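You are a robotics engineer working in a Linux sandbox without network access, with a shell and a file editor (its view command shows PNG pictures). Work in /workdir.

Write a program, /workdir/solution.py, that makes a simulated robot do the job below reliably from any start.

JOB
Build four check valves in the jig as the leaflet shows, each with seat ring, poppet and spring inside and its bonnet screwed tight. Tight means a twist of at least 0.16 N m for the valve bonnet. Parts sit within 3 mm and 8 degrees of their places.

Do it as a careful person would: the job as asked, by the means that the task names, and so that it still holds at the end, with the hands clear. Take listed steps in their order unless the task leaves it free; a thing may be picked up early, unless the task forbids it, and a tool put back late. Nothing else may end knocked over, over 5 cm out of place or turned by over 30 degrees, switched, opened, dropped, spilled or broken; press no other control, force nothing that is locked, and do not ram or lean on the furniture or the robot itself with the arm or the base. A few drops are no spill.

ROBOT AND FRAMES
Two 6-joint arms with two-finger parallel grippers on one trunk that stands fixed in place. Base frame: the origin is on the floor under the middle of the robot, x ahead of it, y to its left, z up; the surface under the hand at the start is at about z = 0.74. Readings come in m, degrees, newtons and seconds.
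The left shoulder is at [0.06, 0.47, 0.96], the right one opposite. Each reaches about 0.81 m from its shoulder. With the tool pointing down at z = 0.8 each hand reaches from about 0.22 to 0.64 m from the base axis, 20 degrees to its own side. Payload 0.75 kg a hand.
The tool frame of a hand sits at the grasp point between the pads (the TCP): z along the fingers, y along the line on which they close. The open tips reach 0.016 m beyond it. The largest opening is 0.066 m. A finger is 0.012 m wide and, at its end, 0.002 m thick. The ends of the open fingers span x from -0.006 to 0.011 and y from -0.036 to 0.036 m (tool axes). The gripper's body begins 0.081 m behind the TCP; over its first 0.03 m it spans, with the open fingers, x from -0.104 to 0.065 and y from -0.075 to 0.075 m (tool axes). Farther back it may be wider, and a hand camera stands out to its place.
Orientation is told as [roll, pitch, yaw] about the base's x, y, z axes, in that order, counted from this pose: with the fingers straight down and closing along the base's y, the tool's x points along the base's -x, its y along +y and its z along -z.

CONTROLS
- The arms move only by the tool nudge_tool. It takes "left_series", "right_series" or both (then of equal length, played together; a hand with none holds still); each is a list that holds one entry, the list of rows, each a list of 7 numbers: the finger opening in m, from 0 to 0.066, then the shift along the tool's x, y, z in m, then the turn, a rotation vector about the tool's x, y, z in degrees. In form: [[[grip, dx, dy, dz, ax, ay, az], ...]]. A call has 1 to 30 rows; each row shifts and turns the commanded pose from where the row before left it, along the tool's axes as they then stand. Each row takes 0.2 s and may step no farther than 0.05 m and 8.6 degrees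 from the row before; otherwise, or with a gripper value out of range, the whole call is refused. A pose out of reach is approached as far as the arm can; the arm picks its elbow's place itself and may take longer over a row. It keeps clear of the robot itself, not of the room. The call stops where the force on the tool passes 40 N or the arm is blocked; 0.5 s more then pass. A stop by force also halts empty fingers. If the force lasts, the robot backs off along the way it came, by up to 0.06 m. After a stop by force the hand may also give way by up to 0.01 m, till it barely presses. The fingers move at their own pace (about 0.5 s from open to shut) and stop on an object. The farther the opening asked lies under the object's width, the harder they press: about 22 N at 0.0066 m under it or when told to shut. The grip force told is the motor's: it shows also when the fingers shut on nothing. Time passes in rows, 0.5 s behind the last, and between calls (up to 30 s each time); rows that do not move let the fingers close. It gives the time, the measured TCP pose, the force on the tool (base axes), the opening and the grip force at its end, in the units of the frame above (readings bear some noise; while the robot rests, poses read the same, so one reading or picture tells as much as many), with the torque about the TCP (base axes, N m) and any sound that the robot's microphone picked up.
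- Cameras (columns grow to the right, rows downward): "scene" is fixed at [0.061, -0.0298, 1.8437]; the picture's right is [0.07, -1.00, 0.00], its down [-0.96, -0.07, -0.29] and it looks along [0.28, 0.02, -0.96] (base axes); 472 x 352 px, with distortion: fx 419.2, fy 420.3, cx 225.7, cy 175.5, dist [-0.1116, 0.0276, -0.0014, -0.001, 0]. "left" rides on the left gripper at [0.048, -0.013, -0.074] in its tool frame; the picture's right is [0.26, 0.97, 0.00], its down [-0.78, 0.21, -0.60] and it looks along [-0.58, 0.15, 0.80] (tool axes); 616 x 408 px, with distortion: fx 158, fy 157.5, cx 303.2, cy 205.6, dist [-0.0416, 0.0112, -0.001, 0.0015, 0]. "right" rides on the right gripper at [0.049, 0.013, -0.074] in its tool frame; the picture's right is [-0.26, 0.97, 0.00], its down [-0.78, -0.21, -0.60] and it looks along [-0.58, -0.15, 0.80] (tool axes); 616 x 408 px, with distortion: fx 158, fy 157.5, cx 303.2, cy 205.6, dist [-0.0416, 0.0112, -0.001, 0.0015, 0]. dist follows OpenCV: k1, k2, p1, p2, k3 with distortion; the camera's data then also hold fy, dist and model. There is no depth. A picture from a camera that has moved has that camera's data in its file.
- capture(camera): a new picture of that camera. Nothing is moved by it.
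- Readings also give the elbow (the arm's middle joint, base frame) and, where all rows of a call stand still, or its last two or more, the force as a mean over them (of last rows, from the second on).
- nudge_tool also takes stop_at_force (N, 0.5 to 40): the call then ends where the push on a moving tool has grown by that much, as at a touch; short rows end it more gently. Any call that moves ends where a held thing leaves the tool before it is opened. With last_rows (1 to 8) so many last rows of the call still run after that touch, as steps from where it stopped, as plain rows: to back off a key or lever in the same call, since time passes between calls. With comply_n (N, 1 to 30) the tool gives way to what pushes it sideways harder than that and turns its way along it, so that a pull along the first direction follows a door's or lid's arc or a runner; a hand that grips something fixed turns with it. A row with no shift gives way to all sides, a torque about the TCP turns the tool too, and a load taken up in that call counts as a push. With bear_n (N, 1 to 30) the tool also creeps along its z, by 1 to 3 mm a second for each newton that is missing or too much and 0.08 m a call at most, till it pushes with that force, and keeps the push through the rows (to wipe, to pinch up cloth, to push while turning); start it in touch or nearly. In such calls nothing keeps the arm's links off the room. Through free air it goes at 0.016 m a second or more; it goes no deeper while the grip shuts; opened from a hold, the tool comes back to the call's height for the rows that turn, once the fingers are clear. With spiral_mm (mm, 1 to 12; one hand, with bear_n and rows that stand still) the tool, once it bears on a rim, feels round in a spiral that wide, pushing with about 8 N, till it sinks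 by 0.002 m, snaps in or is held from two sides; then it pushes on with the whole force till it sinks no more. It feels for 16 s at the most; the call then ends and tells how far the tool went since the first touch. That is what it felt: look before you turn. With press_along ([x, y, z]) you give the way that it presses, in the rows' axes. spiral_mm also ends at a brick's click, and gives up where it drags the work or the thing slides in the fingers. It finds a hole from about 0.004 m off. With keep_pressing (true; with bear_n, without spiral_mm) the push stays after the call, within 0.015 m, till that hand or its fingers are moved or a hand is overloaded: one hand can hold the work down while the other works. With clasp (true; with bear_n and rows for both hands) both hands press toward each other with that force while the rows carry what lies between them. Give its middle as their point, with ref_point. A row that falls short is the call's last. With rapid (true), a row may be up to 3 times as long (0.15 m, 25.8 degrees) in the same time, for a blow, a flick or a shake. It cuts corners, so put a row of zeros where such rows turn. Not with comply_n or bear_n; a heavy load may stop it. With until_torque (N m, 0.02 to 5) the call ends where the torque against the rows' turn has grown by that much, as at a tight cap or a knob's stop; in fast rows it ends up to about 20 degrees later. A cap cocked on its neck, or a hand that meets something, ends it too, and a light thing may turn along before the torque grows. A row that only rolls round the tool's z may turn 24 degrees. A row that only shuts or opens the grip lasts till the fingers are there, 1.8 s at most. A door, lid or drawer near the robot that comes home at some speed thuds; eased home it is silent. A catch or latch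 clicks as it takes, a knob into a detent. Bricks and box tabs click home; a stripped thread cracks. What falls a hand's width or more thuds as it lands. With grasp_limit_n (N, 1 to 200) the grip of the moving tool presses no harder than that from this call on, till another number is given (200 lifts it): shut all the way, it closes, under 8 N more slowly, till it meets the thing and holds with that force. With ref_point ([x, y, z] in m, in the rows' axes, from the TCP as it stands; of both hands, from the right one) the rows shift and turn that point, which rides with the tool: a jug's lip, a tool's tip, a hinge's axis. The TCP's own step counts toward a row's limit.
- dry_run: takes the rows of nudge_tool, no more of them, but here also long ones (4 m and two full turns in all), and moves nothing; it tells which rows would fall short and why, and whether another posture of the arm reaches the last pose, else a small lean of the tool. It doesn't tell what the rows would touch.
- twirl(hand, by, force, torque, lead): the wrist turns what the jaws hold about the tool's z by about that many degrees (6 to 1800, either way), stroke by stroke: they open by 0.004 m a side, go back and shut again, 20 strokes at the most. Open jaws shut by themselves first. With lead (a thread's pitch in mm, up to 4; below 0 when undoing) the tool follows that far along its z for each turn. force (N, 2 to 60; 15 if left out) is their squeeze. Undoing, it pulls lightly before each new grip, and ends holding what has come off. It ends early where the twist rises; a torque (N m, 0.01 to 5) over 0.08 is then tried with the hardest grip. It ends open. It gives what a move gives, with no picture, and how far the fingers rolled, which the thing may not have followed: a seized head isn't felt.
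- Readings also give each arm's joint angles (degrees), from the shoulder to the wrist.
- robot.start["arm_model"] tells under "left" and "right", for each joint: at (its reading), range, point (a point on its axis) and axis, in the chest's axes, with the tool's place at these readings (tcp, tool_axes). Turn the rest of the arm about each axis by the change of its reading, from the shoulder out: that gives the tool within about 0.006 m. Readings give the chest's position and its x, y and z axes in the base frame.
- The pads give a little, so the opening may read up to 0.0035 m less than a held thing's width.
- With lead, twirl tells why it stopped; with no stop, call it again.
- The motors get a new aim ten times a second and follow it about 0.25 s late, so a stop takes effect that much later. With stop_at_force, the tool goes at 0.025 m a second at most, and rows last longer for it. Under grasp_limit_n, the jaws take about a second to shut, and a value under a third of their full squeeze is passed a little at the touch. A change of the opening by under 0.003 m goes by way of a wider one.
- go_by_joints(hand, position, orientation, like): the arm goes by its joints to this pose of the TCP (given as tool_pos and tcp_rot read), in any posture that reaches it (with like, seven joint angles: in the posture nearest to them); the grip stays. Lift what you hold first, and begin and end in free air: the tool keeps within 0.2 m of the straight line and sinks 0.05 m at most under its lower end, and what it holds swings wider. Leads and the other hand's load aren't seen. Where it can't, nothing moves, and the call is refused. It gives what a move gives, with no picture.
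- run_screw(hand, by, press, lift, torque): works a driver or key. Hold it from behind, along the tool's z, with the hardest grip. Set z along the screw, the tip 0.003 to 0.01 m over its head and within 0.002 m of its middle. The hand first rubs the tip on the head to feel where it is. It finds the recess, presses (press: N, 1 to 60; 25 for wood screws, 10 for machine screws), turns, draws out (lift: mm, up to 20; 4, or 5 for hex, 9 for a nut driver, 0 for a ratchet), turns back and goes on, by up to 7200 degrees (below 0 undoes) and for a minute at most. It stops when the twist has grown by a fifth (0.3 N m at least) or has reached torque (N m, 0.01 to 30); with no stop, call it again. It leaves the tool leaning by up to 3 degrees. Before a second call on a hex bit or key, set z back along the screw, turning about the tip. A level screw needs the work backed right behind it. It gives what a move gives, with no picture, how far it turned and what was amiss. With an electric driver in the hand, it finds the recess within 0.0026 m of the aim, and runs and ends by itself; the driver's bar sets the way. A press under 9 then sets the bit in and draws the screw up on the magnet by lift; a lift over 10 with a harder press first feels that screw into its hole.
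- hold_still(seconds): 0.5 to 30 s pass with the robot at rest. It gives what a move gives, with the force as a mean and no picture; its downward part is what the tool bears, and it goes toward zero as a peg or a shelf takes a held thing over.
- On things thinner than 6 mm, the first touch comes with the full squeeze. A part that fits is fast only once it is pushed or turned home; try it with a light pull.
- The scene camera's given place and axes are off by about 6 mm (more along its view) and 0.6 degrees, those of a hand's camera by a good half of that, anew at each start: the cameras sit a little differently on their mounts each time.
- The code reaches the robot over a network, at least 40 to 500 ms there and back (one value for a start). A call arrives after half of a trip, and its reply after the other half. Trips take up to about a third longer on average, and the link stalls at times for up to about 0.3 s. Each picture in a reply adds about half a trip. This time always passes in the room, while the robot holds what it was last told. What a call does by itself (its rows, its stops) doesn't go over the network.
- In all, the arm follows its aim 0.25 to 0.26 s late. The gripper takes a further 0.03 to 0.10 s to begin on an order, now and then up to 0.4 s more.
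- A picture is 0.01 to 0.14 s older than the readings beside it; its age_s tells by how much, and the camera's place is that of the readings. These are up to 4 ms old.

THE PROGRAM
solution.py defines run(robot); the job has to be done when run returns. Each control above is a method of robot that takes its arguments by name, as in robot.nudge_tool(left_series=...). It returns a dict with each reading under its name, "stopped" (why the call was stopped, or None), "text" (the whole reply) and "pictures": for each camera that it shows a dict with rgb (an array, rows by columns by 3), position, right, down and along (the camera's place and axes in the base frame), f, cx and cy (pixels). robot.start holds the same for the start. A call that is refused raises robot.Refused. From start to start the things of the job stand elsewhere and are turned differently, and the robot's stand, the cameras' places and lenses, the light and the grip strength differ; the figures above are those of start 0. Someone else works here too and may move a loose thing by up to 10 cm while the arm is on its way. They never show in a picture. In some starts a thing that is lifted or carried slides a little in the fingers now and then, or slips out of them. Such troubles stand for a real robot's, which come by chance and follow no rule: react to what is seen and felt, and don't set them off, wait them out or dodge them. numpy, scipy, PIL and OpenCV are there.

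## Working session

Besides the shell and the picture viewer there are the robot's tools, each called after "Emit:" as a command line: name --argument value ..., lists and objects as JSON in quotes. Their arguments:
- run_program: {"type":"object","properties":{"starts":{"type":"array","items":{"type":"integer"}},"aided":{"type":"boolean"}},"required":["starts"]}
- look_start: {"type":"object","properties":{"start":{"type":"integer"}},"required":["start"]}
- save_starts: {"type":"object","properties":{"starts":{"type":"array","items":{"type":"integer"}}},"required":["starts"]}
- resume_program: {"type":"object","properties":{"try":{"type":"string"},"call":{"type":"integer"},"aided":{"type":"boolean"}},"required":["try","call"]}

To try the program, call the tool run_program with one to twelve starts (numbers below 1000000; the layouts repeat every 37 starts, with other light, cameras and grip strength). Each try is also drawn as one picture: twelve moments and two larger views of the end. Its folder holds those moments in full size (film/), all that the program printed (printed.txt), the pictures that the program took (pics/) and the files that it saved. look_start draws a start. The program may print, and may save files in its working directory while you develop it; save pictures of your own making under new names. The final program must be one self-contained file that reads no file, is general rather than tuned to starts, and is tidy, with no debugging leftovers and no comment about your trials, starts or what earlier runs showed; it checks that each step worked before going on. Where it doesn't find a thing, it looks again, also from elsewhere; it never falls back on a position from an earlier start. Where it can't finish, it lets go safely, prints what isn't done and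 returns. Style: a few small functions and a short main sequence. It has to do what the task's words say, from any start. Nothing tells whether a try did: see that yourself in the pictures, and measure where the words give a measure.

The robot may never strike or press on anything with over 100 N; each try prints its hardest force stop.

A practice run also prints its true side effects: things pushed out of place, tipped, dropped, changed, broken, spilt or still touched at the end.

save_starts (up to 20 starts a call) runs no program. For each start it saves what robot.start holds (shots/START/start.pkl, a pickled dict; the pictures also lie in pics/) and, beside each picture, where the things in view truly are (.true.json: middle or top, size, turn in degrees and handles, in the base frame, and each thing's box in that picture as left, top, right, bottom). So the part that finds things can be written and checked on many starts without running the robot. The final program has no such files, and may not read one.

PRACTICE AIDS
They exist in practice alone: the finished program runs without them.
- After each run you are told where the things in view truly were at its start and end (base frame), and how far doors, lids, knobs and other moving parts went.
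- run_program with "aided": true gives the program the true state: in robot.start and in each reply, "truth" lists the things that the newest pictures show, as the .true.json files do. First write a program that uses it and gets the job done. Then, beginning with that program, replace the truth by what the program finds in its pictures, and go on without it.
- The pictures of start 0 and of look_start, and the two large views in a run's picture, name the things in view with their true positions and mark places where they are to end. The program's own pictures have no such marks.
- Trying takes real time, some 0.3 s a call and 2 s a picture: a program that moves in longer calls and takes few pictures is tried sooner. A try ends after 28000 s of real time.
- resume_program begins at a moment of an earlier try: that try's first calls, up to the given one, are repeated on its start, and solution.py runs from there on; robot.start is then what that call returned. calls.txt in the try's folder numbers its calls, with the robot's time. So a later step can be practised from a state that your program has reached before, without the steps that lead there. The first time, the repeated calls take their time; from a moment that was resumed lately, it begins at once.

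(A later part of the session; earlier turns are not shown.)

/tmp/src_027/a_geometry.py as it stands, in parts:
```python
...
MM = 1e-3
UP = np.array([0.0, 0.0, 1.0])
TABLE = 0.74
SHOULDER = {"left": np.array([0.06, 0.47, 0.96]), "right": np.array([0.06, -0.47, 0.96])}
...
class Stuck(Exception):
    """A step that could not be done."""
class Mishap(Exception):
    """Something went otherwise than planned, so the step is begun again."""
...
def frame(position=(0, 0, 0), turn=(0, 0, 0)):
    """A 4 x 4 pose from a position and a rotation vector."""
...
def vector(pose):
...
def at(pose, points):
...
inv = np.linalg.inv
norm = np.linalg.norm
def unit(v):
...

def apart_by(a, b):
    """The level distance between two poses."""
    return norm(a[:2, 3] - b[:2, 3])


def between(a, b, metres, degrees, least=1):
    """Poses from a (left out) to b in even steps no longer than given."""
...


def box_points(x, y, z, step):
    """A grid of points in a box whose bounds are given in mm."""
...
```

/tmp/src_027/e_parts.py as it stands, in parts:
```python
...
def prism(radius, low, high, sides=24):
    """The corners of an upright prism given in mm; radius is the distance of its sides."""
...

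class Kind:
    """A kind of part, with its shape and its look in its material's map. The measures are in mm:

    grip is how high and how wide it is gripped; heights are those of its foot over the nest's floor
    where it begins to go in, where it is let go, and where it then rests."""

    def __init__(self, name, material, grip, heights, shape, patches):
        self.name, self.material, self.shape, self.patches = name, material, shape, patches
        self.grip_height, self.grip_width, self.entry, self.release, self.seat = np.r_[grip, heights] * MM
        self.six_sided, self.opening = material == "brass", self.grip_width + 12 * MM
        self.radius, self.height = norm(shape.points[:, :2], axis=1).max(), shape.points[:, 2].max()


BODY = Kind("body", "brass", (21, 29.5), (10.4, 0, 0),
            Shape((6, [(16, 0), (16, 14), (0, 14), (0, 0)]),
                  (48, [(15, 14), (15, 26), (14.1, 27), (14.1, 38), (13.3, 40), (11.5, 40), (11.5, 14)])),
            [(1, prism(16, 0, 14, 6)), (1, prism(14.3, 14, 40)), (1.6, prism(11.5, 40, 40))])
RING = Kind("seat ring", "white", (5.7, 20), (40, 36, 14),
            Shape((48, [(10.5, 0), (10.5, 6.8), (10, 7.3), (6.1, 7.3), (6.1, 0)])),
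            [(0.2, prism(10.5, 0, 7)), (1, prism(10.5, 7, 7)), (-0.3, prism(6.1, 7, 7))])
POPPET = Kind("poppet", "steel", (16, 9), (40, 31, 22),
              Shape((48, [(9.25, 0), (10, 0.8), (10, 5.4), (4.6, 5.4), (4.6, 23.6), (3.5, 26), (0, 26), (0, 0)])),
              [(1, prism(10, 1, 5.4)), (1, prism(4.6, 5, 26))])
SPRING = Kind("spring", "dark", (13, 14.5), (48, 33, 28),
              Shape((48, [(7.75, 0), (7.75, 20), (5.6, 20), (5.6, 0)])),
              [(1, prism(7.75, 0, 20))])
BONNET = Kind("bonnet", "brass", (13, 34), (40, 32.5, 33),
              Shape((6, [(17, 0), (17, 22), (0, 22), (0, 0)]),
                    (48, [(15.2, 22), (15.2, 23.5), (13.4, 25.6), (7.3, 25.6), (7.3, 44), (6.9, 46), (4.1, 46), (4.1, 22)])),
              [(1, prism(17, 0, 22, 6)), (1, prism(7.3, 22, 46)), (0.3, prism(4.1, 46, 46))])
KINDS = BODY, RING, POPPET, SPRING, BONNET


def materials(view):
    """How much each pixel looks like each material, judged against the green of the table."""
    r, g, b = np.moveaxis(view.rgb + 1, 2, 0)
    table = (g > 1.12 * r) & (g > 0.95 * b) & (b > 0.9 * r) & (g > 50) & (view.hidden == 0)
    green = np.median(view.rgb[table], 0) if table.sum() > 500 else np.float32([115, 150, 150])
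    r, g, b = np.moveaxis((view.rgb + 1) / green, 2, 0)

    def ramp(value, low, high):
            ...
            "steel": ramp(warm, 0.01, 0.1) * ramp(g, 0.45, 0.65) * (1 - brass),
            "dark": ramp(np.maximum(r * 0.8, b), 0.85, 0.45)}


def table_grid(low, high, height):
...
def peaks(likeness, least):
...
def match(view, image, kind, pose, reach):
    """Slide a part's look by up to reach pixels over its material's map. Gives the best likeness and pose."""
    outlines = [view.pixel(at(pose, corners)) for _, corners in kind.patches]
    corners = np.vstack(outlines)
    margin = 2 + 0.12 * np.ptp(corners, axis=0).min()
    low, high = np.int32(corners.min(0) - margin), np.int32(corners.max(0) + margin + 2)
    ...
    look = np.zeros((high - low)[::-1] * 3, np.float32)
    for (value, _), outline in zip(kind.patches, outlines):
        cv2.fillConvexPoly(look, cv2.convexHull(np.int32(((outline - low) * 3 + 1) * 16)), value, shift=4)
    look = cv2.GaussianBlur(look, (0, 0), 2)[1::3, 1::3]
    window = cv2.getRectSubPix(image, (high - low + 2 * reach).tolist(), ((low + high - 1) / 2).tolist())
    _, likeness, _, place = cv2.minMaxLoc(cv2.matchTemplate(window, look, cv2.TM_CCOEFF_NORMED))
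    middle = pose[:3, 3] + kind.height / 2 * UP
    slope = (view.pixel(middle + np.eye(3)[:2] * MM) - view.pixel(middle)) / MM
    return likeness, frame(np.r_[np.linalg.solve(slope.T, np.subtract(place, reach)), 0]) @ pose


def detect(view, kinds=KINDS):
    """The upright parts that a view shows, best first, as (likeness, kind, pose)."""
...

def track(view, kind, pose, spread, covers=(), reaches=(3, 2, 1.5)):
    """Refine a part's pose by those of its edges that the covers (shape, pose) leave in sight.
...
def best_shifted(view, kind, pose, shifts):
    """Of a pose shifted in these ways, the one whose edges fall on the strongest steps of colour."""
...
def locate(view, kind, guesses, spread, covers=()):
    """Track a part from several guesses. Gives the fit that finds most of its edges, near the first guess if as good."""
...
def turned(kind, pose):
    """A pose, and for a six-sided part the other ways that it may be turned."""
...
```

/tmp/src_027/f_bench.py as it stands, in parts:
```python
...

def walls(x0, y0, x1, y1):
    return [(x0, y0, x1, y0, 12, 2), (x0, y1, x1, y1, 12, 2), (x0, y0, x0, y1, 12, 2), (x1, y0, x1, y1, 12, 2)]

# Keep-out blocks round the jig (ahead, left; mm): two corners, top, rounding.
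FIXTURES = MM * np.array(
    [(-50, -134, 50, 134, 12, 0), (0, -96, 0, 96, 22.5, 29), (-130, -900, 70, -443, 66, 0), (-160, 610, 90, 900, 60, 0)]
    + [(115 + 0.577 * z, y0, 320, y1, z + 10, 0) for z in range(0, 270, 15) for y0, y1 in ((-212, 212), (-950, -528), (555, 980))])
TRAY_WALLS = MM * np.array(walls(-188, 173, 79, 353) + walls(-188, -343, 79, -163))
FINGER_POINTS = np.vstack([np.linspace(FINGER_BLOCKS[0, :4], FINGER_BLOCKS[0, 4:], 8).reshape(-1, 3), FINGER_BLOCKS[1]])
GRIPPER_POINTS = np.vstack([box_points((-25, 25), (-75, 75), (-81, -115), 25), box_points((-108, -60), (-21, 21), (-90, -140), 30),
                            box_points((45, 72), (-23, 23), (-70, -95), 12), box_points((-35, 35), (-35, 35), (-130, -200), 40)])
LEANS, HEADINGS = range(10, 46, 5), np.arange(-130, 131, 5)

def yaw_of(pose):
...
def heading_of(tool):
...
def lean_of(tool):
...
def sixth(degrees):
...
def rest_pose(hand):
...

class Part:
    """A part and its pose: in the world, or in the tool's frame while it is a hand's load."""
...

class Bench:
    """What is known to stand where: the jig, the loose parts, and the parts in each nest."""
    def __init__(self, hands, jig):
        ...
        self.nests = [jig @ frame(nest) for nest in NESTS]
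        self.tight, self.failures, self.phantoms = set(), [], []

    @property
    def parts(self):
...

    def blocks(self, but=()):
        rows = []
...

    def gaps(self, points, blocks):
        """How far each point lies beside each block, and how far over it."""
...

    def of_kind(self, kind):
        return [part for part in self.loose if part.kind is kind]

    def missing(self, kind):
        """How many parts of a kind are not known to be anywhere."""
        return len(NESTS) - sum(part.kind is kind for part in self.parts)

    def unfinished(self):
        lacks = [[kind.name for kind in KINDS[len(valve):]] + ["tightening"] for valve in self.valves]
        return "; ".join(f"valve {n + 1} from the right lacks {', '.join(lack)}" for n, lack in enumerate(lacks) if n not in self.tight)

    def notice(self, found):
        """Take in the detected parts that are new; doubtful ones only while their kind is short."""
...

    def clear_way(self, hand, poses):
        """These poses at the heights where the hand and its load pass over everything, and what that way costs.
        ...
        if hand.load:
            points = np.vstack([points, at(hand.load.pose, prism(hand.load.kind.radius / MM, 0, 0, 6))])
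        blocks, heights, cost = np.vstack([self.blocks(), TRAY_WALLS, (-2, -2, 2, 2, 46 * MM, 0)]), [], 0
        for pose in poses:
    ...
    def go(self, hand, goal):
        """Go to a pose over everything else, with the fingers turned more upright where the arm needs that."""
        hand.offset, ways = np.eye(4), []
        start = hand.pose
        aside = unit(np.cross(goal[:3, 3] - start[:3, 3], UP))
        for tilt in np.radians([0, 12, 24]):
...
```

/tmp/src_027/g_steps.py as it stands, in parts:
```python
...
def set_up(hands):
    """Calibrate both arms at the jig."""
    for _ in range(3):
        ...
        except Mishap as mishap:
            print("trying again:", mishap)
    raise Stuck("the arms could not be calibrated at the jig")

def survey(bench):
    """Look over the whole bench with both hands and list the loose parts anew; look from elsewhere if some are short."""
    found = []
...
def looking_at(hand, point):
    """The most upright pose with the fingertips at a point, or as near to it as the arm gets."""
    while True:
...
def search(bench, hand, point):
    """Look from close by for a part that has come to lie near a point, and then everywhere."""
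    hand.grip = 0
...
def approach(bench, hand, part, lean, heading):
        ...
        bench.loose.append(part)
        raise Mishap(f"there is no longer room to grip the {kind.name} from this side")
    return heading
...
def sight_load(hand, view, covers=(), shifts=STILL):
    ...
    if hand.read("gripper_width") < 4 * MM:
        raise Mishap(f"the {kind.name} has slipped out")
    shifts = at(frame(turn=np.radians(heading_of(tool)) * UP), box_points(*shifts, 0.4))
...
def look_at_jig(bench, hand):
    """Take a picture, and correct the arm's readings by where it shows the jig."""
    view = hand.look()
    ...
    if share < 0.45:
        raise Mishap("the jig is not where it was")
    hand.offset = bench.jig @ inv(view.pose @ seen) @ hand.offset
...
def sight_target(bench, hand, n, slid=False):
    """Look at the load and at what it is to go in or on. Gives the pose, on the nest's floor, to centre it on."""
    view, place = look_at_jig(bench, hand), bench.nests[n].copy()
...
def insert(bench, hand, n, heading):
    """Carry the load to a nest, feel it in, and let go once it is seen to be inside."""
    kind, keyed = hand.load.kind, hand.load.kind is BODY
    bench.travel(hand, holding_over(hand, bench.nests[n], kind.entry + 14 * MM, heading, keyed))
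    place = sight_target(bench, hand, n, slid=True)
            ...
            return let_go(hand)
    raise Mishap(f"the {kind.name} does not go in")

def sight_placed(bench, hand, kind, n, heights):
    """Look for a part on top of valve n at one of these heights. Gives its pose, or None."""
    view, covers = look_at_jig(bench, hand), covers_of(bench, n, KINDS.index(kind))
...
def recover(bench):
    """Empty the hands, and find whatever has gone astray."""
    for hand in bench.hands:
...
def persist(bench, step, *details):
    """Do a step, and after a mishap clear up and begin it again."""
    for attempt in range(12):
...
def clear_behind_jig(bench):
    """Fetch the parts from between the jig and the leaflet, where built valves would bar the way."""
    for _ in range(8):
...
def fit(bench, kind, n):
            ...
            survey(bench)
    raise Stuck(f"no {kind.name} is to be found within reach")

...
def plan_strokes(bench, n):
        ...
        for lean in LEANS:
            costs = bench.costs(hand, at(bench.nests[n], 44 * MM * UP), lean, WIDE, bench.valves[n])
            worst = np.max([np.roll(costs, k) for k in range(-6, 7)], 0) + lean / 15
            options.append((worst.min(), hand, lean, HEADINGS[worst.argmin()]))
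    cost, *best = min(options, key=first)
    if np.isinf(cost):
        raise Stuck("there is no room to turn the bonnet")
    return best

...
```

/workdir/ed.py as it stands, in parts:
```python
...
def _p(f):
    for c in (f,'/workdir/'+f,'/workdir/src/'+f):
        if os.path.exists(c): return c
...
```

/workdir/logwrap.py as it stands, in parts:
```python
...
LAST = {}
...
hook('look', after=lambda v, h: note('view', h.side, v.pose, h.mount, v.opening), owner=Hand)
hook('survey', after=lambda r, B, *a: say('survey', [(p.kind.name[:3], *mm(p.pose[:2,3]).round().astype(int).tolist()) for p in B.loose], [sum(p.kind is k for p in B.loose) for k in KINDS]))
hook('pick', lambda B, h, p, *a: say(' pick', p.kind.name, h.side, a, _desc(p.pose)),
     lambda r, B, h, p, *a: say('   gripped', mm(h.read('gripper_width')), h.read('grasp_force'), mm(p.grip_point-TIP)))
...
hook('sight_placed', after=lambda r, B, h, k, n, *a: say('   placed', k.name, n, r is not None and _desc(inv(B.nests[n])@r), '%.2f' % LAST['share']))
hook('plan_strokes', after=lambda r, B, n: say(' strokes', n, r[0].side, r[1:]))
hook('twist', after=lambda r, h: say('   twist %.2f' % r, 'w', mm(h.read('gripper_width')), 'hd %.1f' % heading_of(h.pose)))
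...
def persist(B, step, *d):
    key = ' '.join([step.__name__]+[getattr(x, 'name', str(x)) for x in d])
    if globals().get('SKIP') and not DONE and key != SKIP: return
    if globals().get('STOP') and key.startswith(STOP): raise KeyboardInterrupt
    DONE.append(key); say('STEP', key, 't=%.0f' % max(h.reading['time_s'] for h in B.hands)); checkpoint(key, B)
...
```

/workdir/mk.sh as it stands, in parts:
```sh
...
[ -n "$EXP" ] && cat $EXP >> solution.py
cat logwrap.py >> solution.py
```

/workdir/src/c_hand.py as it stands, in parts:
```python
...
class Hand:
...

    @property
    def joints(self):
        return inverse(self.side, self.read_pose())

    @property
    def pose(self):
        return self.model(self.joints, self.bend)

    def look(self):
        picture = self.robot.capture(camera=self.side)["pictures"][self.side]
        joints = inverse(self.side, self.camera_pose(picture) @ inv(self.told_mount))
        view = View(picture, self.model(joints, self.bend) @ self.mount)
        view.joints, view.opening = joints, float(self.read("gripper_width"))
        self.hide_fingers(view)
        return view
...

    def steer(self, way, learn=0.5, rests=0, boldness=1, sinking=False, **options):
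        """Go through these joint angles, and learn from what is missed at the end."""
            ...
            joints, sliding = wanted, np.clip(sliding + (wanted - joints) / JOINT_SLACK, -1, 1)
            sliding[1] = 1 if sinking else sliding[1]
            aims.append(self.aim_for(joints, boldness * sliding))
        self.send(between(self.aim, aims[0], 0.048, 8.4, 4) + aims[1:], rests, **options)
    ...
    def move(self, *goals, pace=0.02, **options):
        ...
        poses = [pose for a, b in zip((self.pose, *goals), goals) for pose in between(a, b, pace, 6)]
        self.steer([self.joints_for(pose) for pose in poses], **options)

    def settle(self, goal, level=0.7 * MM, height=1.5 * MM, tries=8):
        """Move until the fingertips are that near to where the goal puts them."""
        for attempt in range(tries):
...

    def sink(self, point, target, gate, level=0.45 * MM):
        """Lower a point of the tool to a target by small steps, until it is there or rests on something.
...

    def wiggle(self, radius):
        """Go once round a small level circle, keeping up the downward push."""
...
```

```bash
cd /workdir; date; cp -r src /tmp/src_034; cat > /tmp/e1.py <<'E'
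import sys; sys.path.insert(0,'/workdir')
from ed import *
# ---- geometry
cut('a_geometry.py','def apart_by(a, b):','def between(','''def apart_by(a, b):
    """The level distance between two points."""
    return norm(a[:2] - b[:2])


''')
# ---- hand
cut('c_hand.py','    def sink(self','    def wiggle(','''    def centre(self, point, target, within):
        """Come down until a point of the tool is as low as a target, and shift it until it is that near."""
        for _ in range(8):
            miss = target - at(self.pose, point)
            if norm(miss[:2]) < within and miss[2] > -MM:
                return
            self.step(np.clip(-miss[2], 0, 3 * MM), 0.8 * miss[:2])

    def sink(self, point, height, beyond=0):
        """Lower a point of the tool to a height, or until it rests on something; aiming beyond takes fewer steps."""
        owed = 0
        for _ in range(16):
            before = at(self.pose, point)[2]
            if before < height + 0.7 * MM or owed > 6 * MM:
                return
            drop = np.clip(before - height + beyond - owed, MM, 4 * MM)
            self.step(drop)
            owed = max(0, owed + drop - before + at(self.pose, point)[2])

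''')
sub('c_hand.py','''        self.steer([self.joints_for(pose) for pose in poses], **options)
''','''        self.steer([self.joints_for(pose) for pose in poses], **options)
        if self.load and abs(self.width - self.load.width) > 2.5 * MM:
            raise Mishap(f"the {self.load.kind.name} has slid in the fingers")
''')
sub('c_hand.py','''    def look(self):''','''    @property
    def width(self):
        return float(self.read("gripper_width"))

    def look(self):''')
sub('c_hand.py','joints, float(self.read("gripper_width"))','joints, self.width')
sub('c_hand.py','def steer(self, way, learn=0.5, rests=0, boldness=1, sinking=False, **options):','def steer(self, way, learn=0.5, rests=0, boldness=1, **options):')
sub('c_hand.py','            sliding[1] = 1 if sinking else sliding[1]\n','')
# ---- parts
cut('e_parts.py','class Kind:','def materials(','''class Kind:
    """A kind of part, with its shape and its look in its material's map. The measures are in mm:

    grip is how high and how wide it is gripped; heights are those of its foot over the nest's floor
    where it begins to go in, where it is let go, and where it then rests. Fallen, it is tilted by sprawl degrees."""

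    def __init__(self, name, material, grip, heights, sprawl, shape, patches):
        self.name, self.material, self.sprawl, self.shape, self.patches = name, material, sprawl, shape, patches
        self.grip_height, self.grip_width, self.entry, self.release, self.seat = np.r_[grip, heights] * MM
        self.six_sided, self.opening = material == "brass", self.grip_width + 12.5 * MM
        self.radius, self.height = norm(shape.points[:, :2], axis=1).max(), shape.points[:, 2].max()


BODY = Kind("body", "brass", (21, 29), (10.4, 2, 0), 94,
            Shape((6, [(16, 0), (16, 14), (0, 14), (0, 0)]),
                  (48, [(15, 14), (15, 26), (14.1, 27), (14.1, 38), (13.3, 40), (11.5, 40), (11.5, 14)])),
            [(1, prism(16, 0, 14, 6)), (1, prism(14.3, 14, 40)), (1.6, prism(11.5, 40, 40))])
RING = Kind("seat ring", "white", (5.7, 19.2), (40, 30, 14), 90,
            Shape((48, [(10.38, 0), (10.38, 6.7), (9.9, 7.2), (6.05, 7.2), (6.05, 0)])),
            [(0.2, prism(10.5, 0, 7)), (1, prism(10.5, 7, 7)), (-0.3, prism(6.1, 7, 7))])
POPPET = Kind("poppet", "steel", (16, 8.6), (40, 33, 22), 106,
              Shape((48, [(9.4, 0), (10.15, 0.8), (10.15, 5.5), (4.67, 5.5), (4.67, 24), (3.55, 26.4), (0, 26.4), (0, 0)])),
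              [(1, prism(10, 1, 5.4)), (1, prism(4.6, 5, 26))])
SPRING = Kind("spring", "dark", (14, 14.4), (48, 36, 28), 90,
              Shape((48, [(7.6, 0), (7.6, 19.6), (5.5, 19.6), (5.5, 0)])),
              [(1, prism(7.75, 0, 20))])
BONNET = Kind("bonnet", "brass", (12, 33.8), (40, 34.5, 33), 90,
              Shape((6, [(17, 0), (17, 22), (0, 22), (0, 0)]),
                    (48, [(15.2, 22), (15.2, 23.5), (13.4, 25.6), (7.3, 25.6), (7.3, 44), (6.9, 46), (4.1, 46), (4.1, 22)])),
              [(1, prism(17, 0, 22, 6)), (1, prism(7.3, 22, 46)), (0.3, prism(4.1, 46, 46))])
KINDS = BODY, RING, POPPET, SPRING, BONNET


class Part:
    """A part and its pose: in the world, or in the tool's frame while it is a hand's load of a certain width."""

    def __init__(self, kind, pose, likeness=1, width=0):
        self.kind, self.pose, self.likeness, self.width = kind, pose, likeness, width

    @property
    def points(self):
        return at(self.pose, self.kind.shape.points)

    @property
    def middle(self):
        return at(self.pose, self.kind.height / 2 * UP)

    @property
    def top(self):
        return np.r_[self.middle[:2], self.points[:, 2].max()]

    @property
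    def stands(self):
        return self.pose[2, 2] > 0.8

    @property
    def azimuth(self):
        """Where the top of a lying part points, in degrees."""
        return np.degrees(np.arctan2(self.pose[1, 2], self.pose[0, 2]))

    def hold(self, heading=0):
        """Where the fingertips go and how wide they open to grip it; a lying part is gripped across or by its ends."""
        kind = self.kind
        if self.stands:
            return at(self.pose, kind.grip_height * UP), kind.opening
        if abs(np.cos(np.radians(heading - self.azimuth))) > 0.7:
            return at(self.pose, kind.grip_height * UP) - 4 * MM * UP, 2 * kind.radius + 10 * MM
        return self.middle - 4 * MM * UP, kind.height + 10 * MM


def resting(kind, spot, yaw, tilt=0):
    """The pose of a part that stands or lies on the table with its middle over a spot."""
    pose = frame(turn=np.radians(yaw) * UP) @ frame(turn=[0, np.radians(tilt), 0]) @ frame(-kind.height / 2 * UP)
    return frame([spot[0], spot[1], TABLE + 2 * MM - at(pose, kind.shape.points)[:, 2].min()]) @ pose


''')
sub('e_parts.py','''            "dark": ramp(np.maximum(r * 0.8, b), 0.85, 0.45)}''','''            "dark": ramp(np.maximum(r * 0.8, b), 0.85, 0.45), "mat": ramp(np.minimum(r, g) - 1.5 * np.abs(b - g), 0.1, 0.6)}''')
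sub('e_parts.py','''    middle = pose[:3, 3] + kind.height / 2 * UP
''','''    middle = at(pose, kind.height / 2 * UP)
''')
sub('e_parts.py','''    outlines = [view.pixel(at(pose, corners)) for _, corners in kind.patches]
''','''    outlines = [view.pixel(at(pose, corners)) for _, corners in kind.patches]
    from_above = at(inv(pose), view.pose[:3, 3])[2] > kind.height
''')
sub('e_parts.py','''    for (value, _), outline in zip(kind.patches, outlines):
        cv2.fillConvexPoly(look, cv2.convexHull(np.int32(((outline - low) * 3 + 1) * 16)), value, shift=4)
''','''    for (value, _), outline in zip(kind.patches, outlines):
        cv2.fillConvexPoly(look, cv2.convexHull(np.int32(((outline - low) * 3 + 1) * 16)), value if from_above else 1, shift=4)
''')
cut('e_parts.py','def detect(view','def track(','''def best_match(view, image, kind, spot, tilt):
    """The part, standing or lying with this tilt, that best explains what is seen near a spot."""
    reach = int(kind.height / 3 * view.focal[0] / norm(spot - view.pose[:3, 3])) + 2
    coarse, fine = (range(0, 360, 30), range(-15, 16, 5)) if tilt else ([0], range(0, 60 if kind.six_sided else 1, 10))
    _, pose, yaw = max((match(view, image, kind, resting(kind, spot, yaw, tilt), reach) + (yaw,) for yaw in coarse), key=first)
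    spot = at(pose, kind.height / 2 * UP)
    likeness, pose = max((match(view, image, kind, resting(kind, spot, yaw + more, tilt), 2) for more in fine), key=first)
    return Part(kind, pose, likeness + 0.17 * (kind is RING and not tilt) - 0.03 * bool(tilt))


def detect(view, fallen=()):
    """The parts that a view shows, likeliest first: standing ones, and lying ones of the kinds that may have fallen."""
    eye, maps, found = view.pose[:3, 3], materials(view), []
    far = 1.4 * (eye[2] - TABLE)
    for kind in KINDS:
        grid = table_grid(np.maximum(eye[:2] - far, (0.2, -0.62)), np.minimum(eye[:2] + far, (0.83, 0.58)),
                          TABLE + kind.height / 2)
        radius, pixels = np.hypot(*np.mgrid[-17:18, -17:18]) * 2 * MM - kind.radius, view.pixel(grid)
        inner, outer = radius < 0, np.abs(radius - 8 * MM) < 5 * MM
        contrast = cv2.filter2D(sample(maps["steel" if kind is RING else kind.material], pixels), -1,
                                inner / inner.sum() - outer / outer.sum())
        spots = peaks(contrast, 0.4) & view.shows(pixels) & (norm(grid[..., :2] - eye[:2], axis=2) < far)
        for spot, strength in zip(grid[spots], contrast[spots]):
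            for tilt in (0, kind.sprawl) if kind in fallen else (0,):
                found.append(best_match(view, maps[kind.material], kind, spot, tilt))
                found[-1].likeness += min(0, strength - (0.45 if tilt else 0.6))
    return apart([part for part in found if part.likeness > 0.7])


def first(row):
    return row[0]


def apart(found):
    """Of parts found at one place, keep the likeliest."""
    kept = []
    for part in sorted(found, key=lambda part: -part.likeness):
        if all(apart_by(part.middle, other.middle) > 24 * MM for other in kept):
            kept.append(part)
    return kept


''')
# ---- bench
cut('f_bench.py','def walls(','# Keep-out','')
sub('f_bench.py','''TRAY_WALLS = MM * np.array(walls(-188, 173, 79, 353) + walls(-188, -343, 79, -163))
''','''TRAY = MM * np.array([(-135, y, 135, y, 12, 3) for y in (-90, 90)] + [(x, -90, x, 90, 12, 3) for x in (-135, 135)])
TRAY_PLACES = [box_points((-94, -6), (y - 44, y + 44), (0, 0), 2) for y in (-256.5, 256.5)]
TRAY_EDGES = np.vstack([line(*ends, count) for s in (-1, 1) for z in (0, 10.5) for *ends, count in (
    ((-120, 91.5 * s, z), (120, 91.5 * s, z), (0, s, 0), 24), ((136.5 * s, -75, z), (136.5 * s, 75, z), (s, 0, 0), 16))])
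''')
sub('f_bench.py','range(10, 46, 5), np.arange(-130, 131, 5)','range(10, 51, 5), np.arange(-140, 141, 5)')
cut('f_bench.py','class Part:','class Bench','')
sub('f_bench.py','''        self.tight, self.failures, self.phantoms = set(), [], []
''','''        self.tight, self.failures, self.phantoms = set(), [], []
        self.tray_votes = np.array([-norm(places - places.mean(0), axis=1) for places in TRAY_PLACES])
''')
cut('f_bench.py','    def blocks(self','    def gaps(','''    @property
    def walls(self):
        return np.vstack([TRAY + np.r_[np.tile(places[votes.argmax(), :2], 2), 0, 0]
                          for places, votes in zip(TRAY_PLACES, self.tray_votes)])

    def blocks(self, but=()):
        rows = []
        for part in self.parts:
            if part not in but:
                ends = at(inv(self.station) @ part.pose, [0 * UP, part.kind.height * UP])[:, :2]
                rows.append((*ends.min(0), *ends.max(0), part.top[2] - TABLE, part.kind.radius))
        return np.vstack([FIXTURES, self.walls, *rows])

''')
cut('f_bench.py','    def of_kind(','    def missing(','''    def standing(self, kind):
        return [part for part in self.loose if part.kind is kind and part.stands]

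    def fallen(self):
        """The kinds of which a part lies, or may lie since it is not known to be anywhere."""
        return [kind for kind in KINDS if self.missing(kind) > 0 or any(part.kind is kind and not part.stands for part in self.loose)]

''')
sub('f_bench.py','''        return len(NESTS) - sum(part.kind is kind for part in self.parts)
''','''        return len(NESTS) - sum(part.kind is kind for part in self.parts)

    def complete(self):
        return all(self.missing(kind) <= 0 for kind in KINDS)
''')
cut('f_bench.py','    def notice(','    def clear_way(','''    def notice(self, found, least=0.72):
        """Take in the detected parts that are new; doubtful ones only while their kind is short."""
        for part in found:
            if (part.likeness > (least if self.missing(part.kind) > 0 else 0.84 if part.stands else 1)
                    and self.gaps(part.middle[None], FIXTURES)[0].min() > 2 * MM
                    and all(apart_by(other.middle, part.middle) > 20 * MM for other in self.loose)
                    and sum((other.kind, other.stands) == (part.kind, part.stands)
                            and apart_by(other.middle, part.middle) < 10 * MM for other in self.phantoms) < 2):
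                self.loose.append(part)

    def notice_trays(self, view):
        """Count, for each place where a tray may stand, how well its outline parts it from the green mat."""
        seen, mat = inv(view.pose) @ self.station, materials(view)["mat"]
        for places, votes in zip(TRAY_PLACES, self.tray_votes):
            eye = inv(seen)[:3, 3] - places.mean(0)
            facing = ((eye - TRAY_EDGES[:, :3]) * TRAY_EDGES[:, 6:]).sum(1) > 0
            edges = TRAY_EDGES[(facing == (TRAY_EDGES[:, 2] == 0)) & (norm(TRAY_EDGES[:, :3] - eye, axis=1) < 1.8 * eye[2])]
            if len(edges):
                outer, inner = (view.pixel(places[:, None] + edges[:, :3] + side * edges[:, 6:], seen) for side in (2 * MM, -2 * MM))
                votes += np.sum((sample(mat, outer) - sample(mat, inner)) * view.shows(outer) * view.shows(inner), 1)

    def costs(self, hand, point, opening, lean, but=()):
        """For each heading, how awkward it is to have the fingertips at a point and to shut them (infinite if impossible)."""
        costs, blocks = np.full(len(HEADINGS), np.inf), self.blocks(but)
        blocks = blocks[self.gaps(point[None], blocks)[0][0] < 0.22]
        fingers = np.vstack([both_fingers(FINGER_POINTS, opening), both_fingers(FINGER_POINTS[:4], max(0, opening - 10 * MM))])
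        ahead = bearing(hand, point)
        for k in np.flatnonzero(np.abs(HEADINGS - ahead) < 93):
            pose = tips_at(point, lean, HEADINGS[k])
            spare = next((s for s in (1, 0.35) if hand.reaches(pose, s) and hand.reaches(frame(0.065 * UP) @ pose, s)), 0)
            if spare and at(pose, GRIPPER_POINTS)[:, 2].min() > TABLE + 10 * MM:
                room = min(1.5 * self.room(at(pose, fingers), blocks), self.room(at(pose, GRIPPER_POINTS), blocks))
                if room > 0.7 * MM:
                    costs[k] = 30 * MM / min(room, 30 * MM) + ((HEADINGS[k] - ahead) / 50) ** 2 + 10 * (1 - spare)
        return costs + max(0, 0.05 - hand.sign * point[1]) * 10

''')
sub('f_bench.py','''at(hand.load.pose, prism(hand.load.kind.radius / MM, 0, 0, 6))])
        blocks, heights, cost = np.vstack([self.blocks(), TRAY_WALLS, (-2''','''at(hand.load.pose, prism(hand.load.kind.radius / MM, hand.load.kind.height / MM, 0, 6))])
        blocks, heights, cost = np.vstack([self.blocks(), (-2''')
sub('f_bench.py','''        hand.offset, ways = np.eye(4), []
        start = hand.pose
''','''        hand.offset = np.eye(4)
        start = hand.pose
        swing = np.linspace(hand.joints, hand.joints_for(goal), 2 * len(between(start, goal, 0.03, 8)) + 1)
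        cost, way = self.clear_way(hand, [hand.model(joints, hand.bend) for joints in swing])
        ways = [(cost + 90, way)]
''')
E
python /tmp/e1.py; cat > src/g_steps.py.new <<'E'


# ---------------------------------------------------------------- looking round and planning

def set_up(hands):
    """Calibrate both arms at the jig."""
    for _ in range(3):
        sightings = []
        try:
            for hand in hands:
                hand.bend = np.zeros(9)
                hand.jump(rest_pose(hand))
            for hand in hands:
                jig = calibrate(hand, sightings)
                hand.move(rest_pose(hand), pace=0.04)
            return Bench(hands, jig)
        except Mishap as mishap:
            print("trying again:", mishap)
    raise Stuck("the arms could not be calibrated at the jig")


def survey(bench):
    """Look over the whole bench with both hands and list the loose parts anew; look from elsewhere if some are short."""
    found = []
    for ahead, aside in ((0, 0), (-0.05, 0.09), (0.02, -0.07)):
        fallen = bench.fallen() if bench.parts else ()
        for hand in bench.hands:
            bench.travel(hand, rest_pose(hand))
            hand.grip = 0
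            for x, y, lean, heading in ((0.33, 0.36, 8, 0), (0.33, 0.1, 8, -10), (0.48, 0.1, 25, -20), (0.47, 0.36, 15, 0), (0.6, 0.36, 24, 0)):
                hand.move(tips_at([x + ahead, (y + aside) * hand.sign, 0.94], lean, heading * hand.sign), rests=1, pace=0.03)
                view = hand.look()
                found += detect(view, fallen)
                bench.notice_trays(view)
        bench.loose = []
        bench.notice(apart(found))
        if bench.complete():
            return


def looking_at(hand, point):
    """The most upright pose with the fingertips at a point, or as near to it as the arm gets."""
    while True:
        for lean in LEANS[:-1]:
            pose = tips_at(point, lean, bearing(hand, point))
            if hand.reaches(pose):
                return pose
        point = point + 0.02 * unit(rest_pose(hand)[:3, 3] - point)


def search(bench, hand, point):
    """Look from close by for a part that has come to lie near a point, and then everywhere."""
    hand.grip = 0
    for ahead, aside in ((0, 0), (-0.07, 0.05), (-0.04, -0.08), (0.05, 0)):
        spot = np.array([np.clip(point[0] + ahead, 0.28, bench.jig[0, 3] + 0.08), point[1] + aside, TABLE + 0.14])
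        if not bench.complete():
            bench.travel(hand, looking_at(hand, spot))
            bench.notice(detect(hand.look(), bench.fallen()))
    if not bench.complete():
        survey(bench)


def free_spot(bench, hand, lean, kind):
    """A roomy place on the table where this hand can put a part, as near as may be to the front of the jig."""
    spots = table_grid((bench.jig[0, 3] - 0.18, -0.4), (bench.jig[0, 3] + 0.04, 0.4), TABLE)[::8, ::8].reshape(-1, 3)
    room = bench.gaps(spots, bench.blocks())[0].min(1)
    order = np.argsort(0.15 * norm(spots - bench.jig[:3, 3] + [0.12, 0, 0], axis=1) - np.minimum(room, 0.045))
    for spot in spots[order][room[order] > 0.025]:
        if (hand.reaches(tips_at(spot + 0.01 * UP, lean, bearing(hand, spot)), 1.5)
                and bench.costs(hand, spot + kind.grip_height * UP, kind.opening, lean).min() < 8):
            return spot
    return spots[order[0]]


def taking(bench, hand, part, lean, heading=0):
    """For each heading, how awkward it is to grip a part; more so where that has failed before."""
    costs = bench.costs(hand, *part.hold(heading), lean, [part])
    failures = [(its_hand, heading) for its_hand, point, heading in bench.failures if apart_by(point, part.middle) < 15 * MM]
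    for its_hand, heading in failures:
        costs += 1 + 4 * (its_hand is hand) * (np.abs(HEADINGS - heading) < 25)
    return costs + (np.inf if part.kind is RING and part.stands and len(failures) > 2 else 0)


def cheapest(options):
    cost, *best = min(options, key=first, default=[np.inf])
    return best if np.isfinite(cost) else None


def plan(bench, parts, n=None):
    """The least awkward way to bring one of these standing parts to nest n, or else to a free spot.

    Gives hand, part, lean, the heading to take it and the tool's pose to put it; or None."""
    options = []
    for hand, lean in itertools.product(bench.hands, LEANS):
        put = None
        for part in parts:
            kind, take = part.kind, taking(bench, hand, part, lean)
            if np.isfinite(take).any() and put is None:
                point = free_spot(bench, hand, lean, kind) if n is None else at(bench.nests[n], kind.seat * UP)
                point = point + (kind.grip_height if n is None else max(kind.grip_height + kind.release, kind.entry) - kind.seat) * UP
                put = bench.costs(hand, point, kind.opening + WIDER, lean, () if n is None else bench.valves[n])
            if put is not None:
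                cost = take[:, None] + put + lean / (7 if kind is RING else 15) + np.abs(HEADINGS[:, None] - HEADINGS) / 200
                if kind is BODY and n is not None:
                    cost[np.abs(sixth(HEADINGS[:, None] - yaw_of(part.pose) - HEADINGS + yaw_of(bench.jig))) > 2.5] = np.inf
                if kind is BONNET:
                    cost[np.abs(sixth(HEADINGS - yaw_of(part.pose) + 30)) > 2.5] = np.inf
                i, j = np.unravel_index(cost.argmin(), cost.shape)
                options.append((cost[i, j], hand, part, lean, HEADINGS[i], tips_at(point, lean, HEADINGS[j])))
    return cheapest(options)


def plan_raising(bench, part):
    """Like plan, for a lying part: swing it so near to upright that it rights itself, or else lay it down elsewhere."""
    kind, options, puts = part.kind, [], {}
    for hand, lean, quarter in itertools.product(bench.hands, range(-35, 46, 10), range(4)):
        heading = (part.azimuth + 90 * quarter + 180) % 360 - 180
        take = taking(bench, hand, part, lean, heading)[np.abs(HEADINGS - heading) <= 2.5].min(initial=np.inf)
        swings = [((1 - quarter) * 5 * round((kind.sprawl - left) / 5), left / 4) for left in (0, 12, 24) if quarter % 2 == 0]
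        for swing, penalty in swings + [(0, 30)]:
            if np.isfinite(take) and -35 <= lean + swing <= 45:
                if (hand, lean + swing) not in puts:
                    point = free_spot(bench, hand, lean + swing, kind) + kind.grip_height * UP
                    costs = bench.costs(hand, point, kind.opening + WIDER, lean + swing)
                    puts[hand, lean + swing] = costs.min(), tips_at(point, lean + swing, HEADINGS[costs.argmin()])
                put, pose = puts[hand, lean + swing]
                options.append((take + put + penalty, hand, part, lean, heading, pose))
    return cheapest(options)


# ---------------------------------------------------------------- taking a part and setting it down

WIDER = 6 * MM


def sight_loose(view, part, doubt, least=0.4):
    """Refine a loose part's pose, given its doubt in mm."""
    kind, shifts = part.kind, box_points((-doubt, doubt), (-doubt, doubt), (-0.7 * doubt, 0.7 * doubt), doubt)
    guesses = (turned(kind, part.pose) if part.stands else [part.pose]) + [frame(shift) @ part.pose for shift in shifts]
    turns = [0, 0, 15 * kind.six_sided] if part.stands else [10, 2, 3 * kind.six_sided]
    pose, share = locate(view, kind, guesses, [doubt] * 3 + turns)
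    if share < least:
        raise Mishap(f"the {kind.name} is no longer where it was")
    part.pose = pose


def approach(bench, hand, part, lean, heading):
    """Hover over a part, see it and its neighbours anew, and take it off the list of loose parts."""
    bench.travel(hand, tips_at(part.top + 0.04 * UP, lean, heading))
    view, stood = hand.look(), part.stands
    found = detect(view, () if stood else [part.kind])
    bench.notice(found, 0.84)
    bench.loose.remove(part)
    bench.phantoms.append(part)
    part.pose = next((seen for seen in found if seen.kind is part.kind and apart_by(seen.middle, part.middle) < 20 * MM), part).pose
    sight_loose(view, part, 3.5, 0.52 if part.stands else 0.45)
    bench.phantoms.pop()
    if part.stands != stood:
        raise Mishap(f"the {part.kind.name} stands after all")


def close_in(hand, part, lean, heading):
    """Bring the fingertips down by sight to where a part is gripped."""
    hand.move(tips_at(np.r_[part.hold(heading)[0][:2], part.top[2] + 12 * MM], lean, heading), rests=1)
    sight_loose(hand.look(), part, 3)
    if part.top[2] > part.hold(heading)[0][2] + 3 * MM:
        hand.move(tips_at(part.hold(heading)[0] + 9 * MM * UP, lean, heading))
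    hand.centre(TIP, part.hold(heading)[0] + 3.5 * MM * UP, 1.5 * MM)
    sight_loose(hand.look(), part, 1.5)
    point = part.hold(heading)[0]
    hand.centre(TIP, point + 2.5 * MM * UP, 0.9 * MM)
    hand.sink(TIP, point[2] - 0.3 * MM)
    if norm(at(hand.pose, TIP) - point) > 4 * MM:
        raise Mishap(f"the fingers do not get down round the {part.kind.name}")


def pick(bench, hand, part, lean, heading):
    """Grip a part, and see how it sits in the fingers."""
    kind, hand.grip = part.kind, part.hold(heading)[1]
    approach(bench, hand, part, lean, heading)
    if not part.stands:
        heading += (part.azimuth - heading + 45) % 90 - 45
    elif kind is BONNET:
        heading += sixth(yaw_of(part.pose) + 30 - heading)
    if np.isinf(bench.costs(hand, part.hold(heading)[0], hand.grip - 3 * MM, lean)[np.abs(HEADINGS - heading) < 7]).all():
        bench.loose.append(part)
        raise Mishap(f"there is no longer room to grip the {kind.name} from this side")
    close_in(hand, part, lean, heading)
    hand.set_grip(0)
    shallow = at(inv(hand.pose), part.hold(heading)[0]) - TIP
    if hand.width < 4 * MM or part.stands and (abs(hand.width - kind.grip_width) > 1.8 * MM
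                                               or kind is RING and not -2 * MM < shallow[2] < 1.1 * MM):
        raise Mishap(f"the {kind.name} was not gripped well")
    hand.load, hand.origin = Part(kind, frame([0, -shallow[1], 0]) @ inv(hand.pose) @ part.pose, width=hand.width), hand.pose
    sight_load(hand, hand.look(), shifts=box_points((-3.5, 3.5), (-1, 1), (0, 0), 0.4))


def slides(kind):
    """The shifts by which a part may have slid down in the fingers."""
    return box_points((0, 0), (0, 0), ((kind.grip_height - kind.height) / MM - 2, 1), 0.4)


def sight_load(hand, view, covers=(), shifts=np.zeros((1, 3))):
    """Refine the load's pose, trying these shifts (out, aside and up); then hide it in the view."""
    kind, tool = hand.load.kind, view.pose @ inv(hand.mount)
    if hand.width < 4 * MM:
        raise Mishap(f"the {kind.name} has slipped out")
    guess = best_shifted(view, kind, tool @ hand.load.pose, at(frame(turn=np.radians(heading_of(tool)) * UP), shifts))
    pose, share = track(view, kind, guess, [0.7, 0.7, 0.7, 2, 2, 3 * kind.six_sided], covers)
    if share < 0.5 and kind.six_sided:
        tipped = [tool @ frame(TIP, [0, tilt, 0]) @ frame(-TIP) @ inv(tool) @ guess for tilt in np.radians([0, -7, 7, -14, 14])]
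        pose, share = locate(view, kind, tipped + turned(kind, guess), [1, 1, 1, 4, 4, 12], covers)
    hand.load.pose = inv(tool) @ pose
    view.hide(at(pose, kind.shape.points))
    return share


def let_go(hand):
    kind, hand.load = hand.load.kind, None
    hand.set_grip(min(OPEN, hand.width + 12.5 * MM + WIDER))
    hand.rise(kind.height - kind.grip_height + 0.03)


def set_down(bench, hand, goal):
    """Put the load on the table with the tool at this pose, or elsewhere if something has come to stand there."""
    kind = hand.load.kind
    bench.travel(hand, frame(0.06 * UP) @ goal)
    view = hand.look()
    sight_load(hand, view, shifts=slides(kind))
    bench.notice(detect(view), 0.84)
    spot = at(goal, hand.load.middle)
    if any(apart_by(part.middle, spot) < part.kind.radius + kind.radius + 4 * MM for part in bench.loose):
        goal = frame((free_spot(bench, hand, lean_of(goal), kind) - spot) * [1, 1, 0]) @ goal
        bench.travel(hand, frame(0.06 * UP) @ goal)
    lowest = hand.load.points[at(goal, hand.load.points)[:, 2].argmin()]
    hand.move(frame((TABLE + 14 * MM - at(goal, lowest)[2]) * UP) @ goal)
    hand.sink(lowest, TABLE - 6 * MM, 6 * MM)
    part = Part(kind, hand.pose @ hand.load.pose)
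    part.pose = resting(kind, part.pose[:3, 3], yaw_of(part.pose)) if part.stands else resting(kind, part.middle, part.azimuth, kind.sprawl)
    bench.loose.append(part)
    let_go(hand)


def drag_clear(bench, ring):
    """Draw a ring into the open with the shut fingertips in its hole. False if there is no way to."""
    way = cheapest((cost + abs(lean - 25) / 10, hand, lean, heading) for hand in bench.hands for lean in LEANS
                   for cost, heading in zip(bench.costs(hand, ring.top + 3 * MM * UP, 0, lean, [ring]), HEADINGS))
    if way:
        hand, lean, heading = way
        hand.grip, corner = 0, TIP + [2 * MM, 0, 0]
        approach(bench, hand, ring, lean, heading)
        hand.move(tips_at(ring.top + 14 * MM * UP, lean, heading), rests=1)
        sight_loose(hand.look(), ring, 3)
        hand.centre(corner, ring.top + 4 * MM * UP, MM)
        hand.sink(corner, ring.top[2] - 4 * MM, 3 * MM)
        shifts = unit(prism(1, 0, 0)) * 28 * MM
        room = [bench.gaps(ring.middle + np.outer([0.2, 0.5, 0.75, 1], shift), bench.blocks())[0].min(1) for shift in shifts]
        shift = shifts[np.argmax(np.cumprod(np.clip(room, 1e-6, 0.03), 1)[:, -1])]
        hand.move(frame(shift - MM * UP) @ hand.pose, pace=3 * MM)
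        hand.rise(0.05)
    return bool(way)


# ---------------------------------------------------------------- putting a part in its valve

def covers_of(bench, n, count=None):
    return [(NEST, bench.nests[n])] + [(part.kind.shape, part.pose) for part in bench.valves[n][:count]]


def holding_over(hand, place, height, heading):
    """The tool's pose with the load upright at this height over a place; a body keeps its flats in line with it."""
    turn = heading - heading_of(place @ inv(hand.load.pose))
    return place @ frame(height * UP, np.radians(turn - (hand.load.kind is BODY) * sixth(turn)) * UP) @ inv(hand.load.pose)


def look_at_jig(bench, hand):
    """Take a picture, and correct the arm's readings by where it shows the jig."""
    view = hand.look()
    plain = view.hidden.copy()
    for part in bench.parts:
        view.hide(part.points)
    if hand.load:
        view.hide(hand.load.points, inv(hand.mount))
    seen, _, share = track_jig(view, inv(view.pose) @ bench.jig, (5, 3, 2, 1.5))
    if share < 0.45:
        raise Mishap("the jig is not where it was")
    hand.offset = bench.jig @ inv(view.pose @ seen) @ hand.offset
    view.pose, view.hidden = bench.jig @ inv(seen), plain
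    return view


def sight_target(bench, hand, n, carried=False):
    """Look at the load and at what it is to go in or on. Gives the pose, on the nest's floor, to centre it on."""
    kind, view, place = hand.load.kind, look_at_jig(bench, hand), bench.nests[n].copy()
    if sight_load(hand, view, covers_of(bench, n), slides(kind) if carried else np.zeros((1, 3))) < 0.3 and carried:
        raise Mishap(f"the {kind.name} is not seen in the fingers")
    if bench.valves[n]:
        index = 2 if kind is SPRING else 0
        guide = bench.valves[n][index]
        pose, share = track(view, guide.kind, guide.pose, [1, 1, 0.5, 0, 0, 2 * guide.kind.six_sided], covers_of(bench, n, index))
        place[:2, 3] = (pose if share > 0.35 else guide.pose)[:2, 3]
    return place


def feel_in(bench, hand, n, heading, place, error):
    """Centre the load, which lies by error off its seen place, and lower it. Gives where its foot ends, and if that is inside."""
    kind = hand.load.kind
    hand.move(holding_over(hand, frame(-error) @ place, kind.entry + 8 * MM, heading), rests=1)
    place, foot = sight_target(bench, hand, n), hand.load.pose[:3, 3]
    hand.centre(foot, at(place, (kind.entry + 2.7 * MM) * UP) - error, 0.45 * MM)
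    depth = max(kind.release, kind.entry - at(hand.pose, TIP)[2] + at(hand.pose, foot)[2])
    hand.sink(foot, PLATE + depth, 3 * MM)
    if kind is BODY and at(hand.pose, foot)[2] > PLATE + depth + 2 * MM:
        hand.wiggle(4 * MM)
        hand.sink(foot, PLATE + depth, 3 * MM)
    place = sight_target(bench, hand, n)
    miss = at(hand.pose, hand.load.pose[:3, 3]) - place[:3, 3]
    return miss, miss[2] < depth + 2.2 * MM and norm(miss[:2]) < 4.5 * MM


def insert(bench, hand, n, heading):
    """Carry the load to a nest, feel it in, and let go once it is seen to be inside.

    A camera leaves doubt along its line of sight, so each landing on the rim is used to weigh the errors along it."""
    kind, depths = hand.load.kind, np.linspace(-5, 5, 41)
    bench.travel(hand, holding_over(hand, bench.nests[n], kind.entry + 16 * MM, heading))
    place = sight_target(bench, hand, n, carried=True)
    errors = np.outer(depths * MM, unit(at(hand.pose, hand.load.middle) - at(hand.pose, hand.mount[:3, 3])))
    doubt = 1.5 * np.log1p((depths / 1.5) ** 2)
    for _ in range(8):
        miss, inside = feel_in(bench, hand, n, heading, place, errors[doubt.argmin()])
        if inside:
            return let_go(hand)
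        feet = (miss + errors) / MM
        doubt += 0.7 * np.log1p((feet[:, 2] - kind.entry / MM) ** 2) + 2.5 * np.exp(-np.sum(feet[:, :2] ** 2, 1) / 1.5)
    raise Mishap(f"the {kind.name} does not go in")


def sight_placed(bench, hand, kind, n, heights):
    """Look for a part on top of valve n at one of these heights. Gives its pose, or None."""
    view, covers = look_at_jig(bench, hand), covers_of(bench, n, KINDS.index(kind))
    guesses = [pose for height in heights for pose in turned(kind, bench.nests[n] @ frame(height * UP))]
    pose, share = locate(view, kind, guesses, [1, 1, 2, 0, 0, 15 * kind.six_sided], covers)
    if kind is SPRING:
        share = sample(materials(view)["dark"], view.pixel(at(pose, prism(6.5, 19, 16)))[None]).mean() - 0.15
    return pose if share > 0.48 else None


def confirm(bench, hand, kind, n, from_here=True):
    """Whether a part is seen to rest in its place, from where the hand is or else from above; if so it is listed there."""
    top = at(bench.nests[n], (max(kind.seat + kind.height, BODY.height) + 0.045) * UP)
    for shift in [None] * from_here + [(0.01, 0, 0), (0.025, 0.015, -0.01), (-0.02, -0.02, -0.01)]:
        if shift:
            bench.travel(hand, looking_at(hand, top + shift))
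        pose = sight_placed(bench, hand, kind, n, [kind.seat])
        if pose is not None:
            bench.valves[n].append(Part(kind, pose))
            return True
    return False


def empty(bench, hand):
    """Get a hand into free air, with its load put back where it came from."""
    if hand.width < 4 * MM:
        hand.load = None
    elif hand.grip == 0 and not hand.load:
        hand.set_grip(min(OPEN, hand.width + 10 * MM))
    if hand.adrift or hand.pose[2, 3] < TABLE + 0.12:
        hand.rise(0.03)
    if hand.load:
        hand.load.width = hand.width
        sight_load(hand, hand.look(), shifts=slides(hand.load.kind))
        set_down(bench, hand, hand.origin)


def recover(bench):
    """Empty the hands, and find whatever has gone astray."""
    for hand in bench.hands:
        empty(bench, hand)
    hand = min(bench.hands, key=lambda hand: hand.pose[2, 3])
    search(bench, hand, at(hand.pose, TIP))


def persist(bench, step, *details):
    """Do a step, and after a mishap clear up and begin it again."""
    for attempt in range(12):
        try:
            if attempt:
                recover(bench)
            return step(bench, *details)
        except Mishap as mishap:
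            trouble = mishap
            print("trying again:", mishap)
    raise Stuck(str(trouble))


def bring(bench, way, n=None):
    """Follow a plan to valve n, or else to a free spot. False if there is none."""
    if way:
        hand, part, lean, heading, goal = way
        bench.failures.append((hand, part.middle, heading))
        pick(bench, hand, part, lean, heading)
        if n is None:
            set_down(bench, hand, goal)
        else:
            insert(bench, hand, n, heading_of(goal))
            if not confirm(bench, hand, part.kind, n):
                raise Mishap(f"the {part.kind.name} does not rest in its place")
        bench.failures.pop()
    return bool(way)


def raise_fallen(bench):
    for _ in range(6):
        if not any(bring(bench, plan_raising(bench, part)) for part in bench.loose if not part.stands):
            return


def clear_behind_jig(bench):
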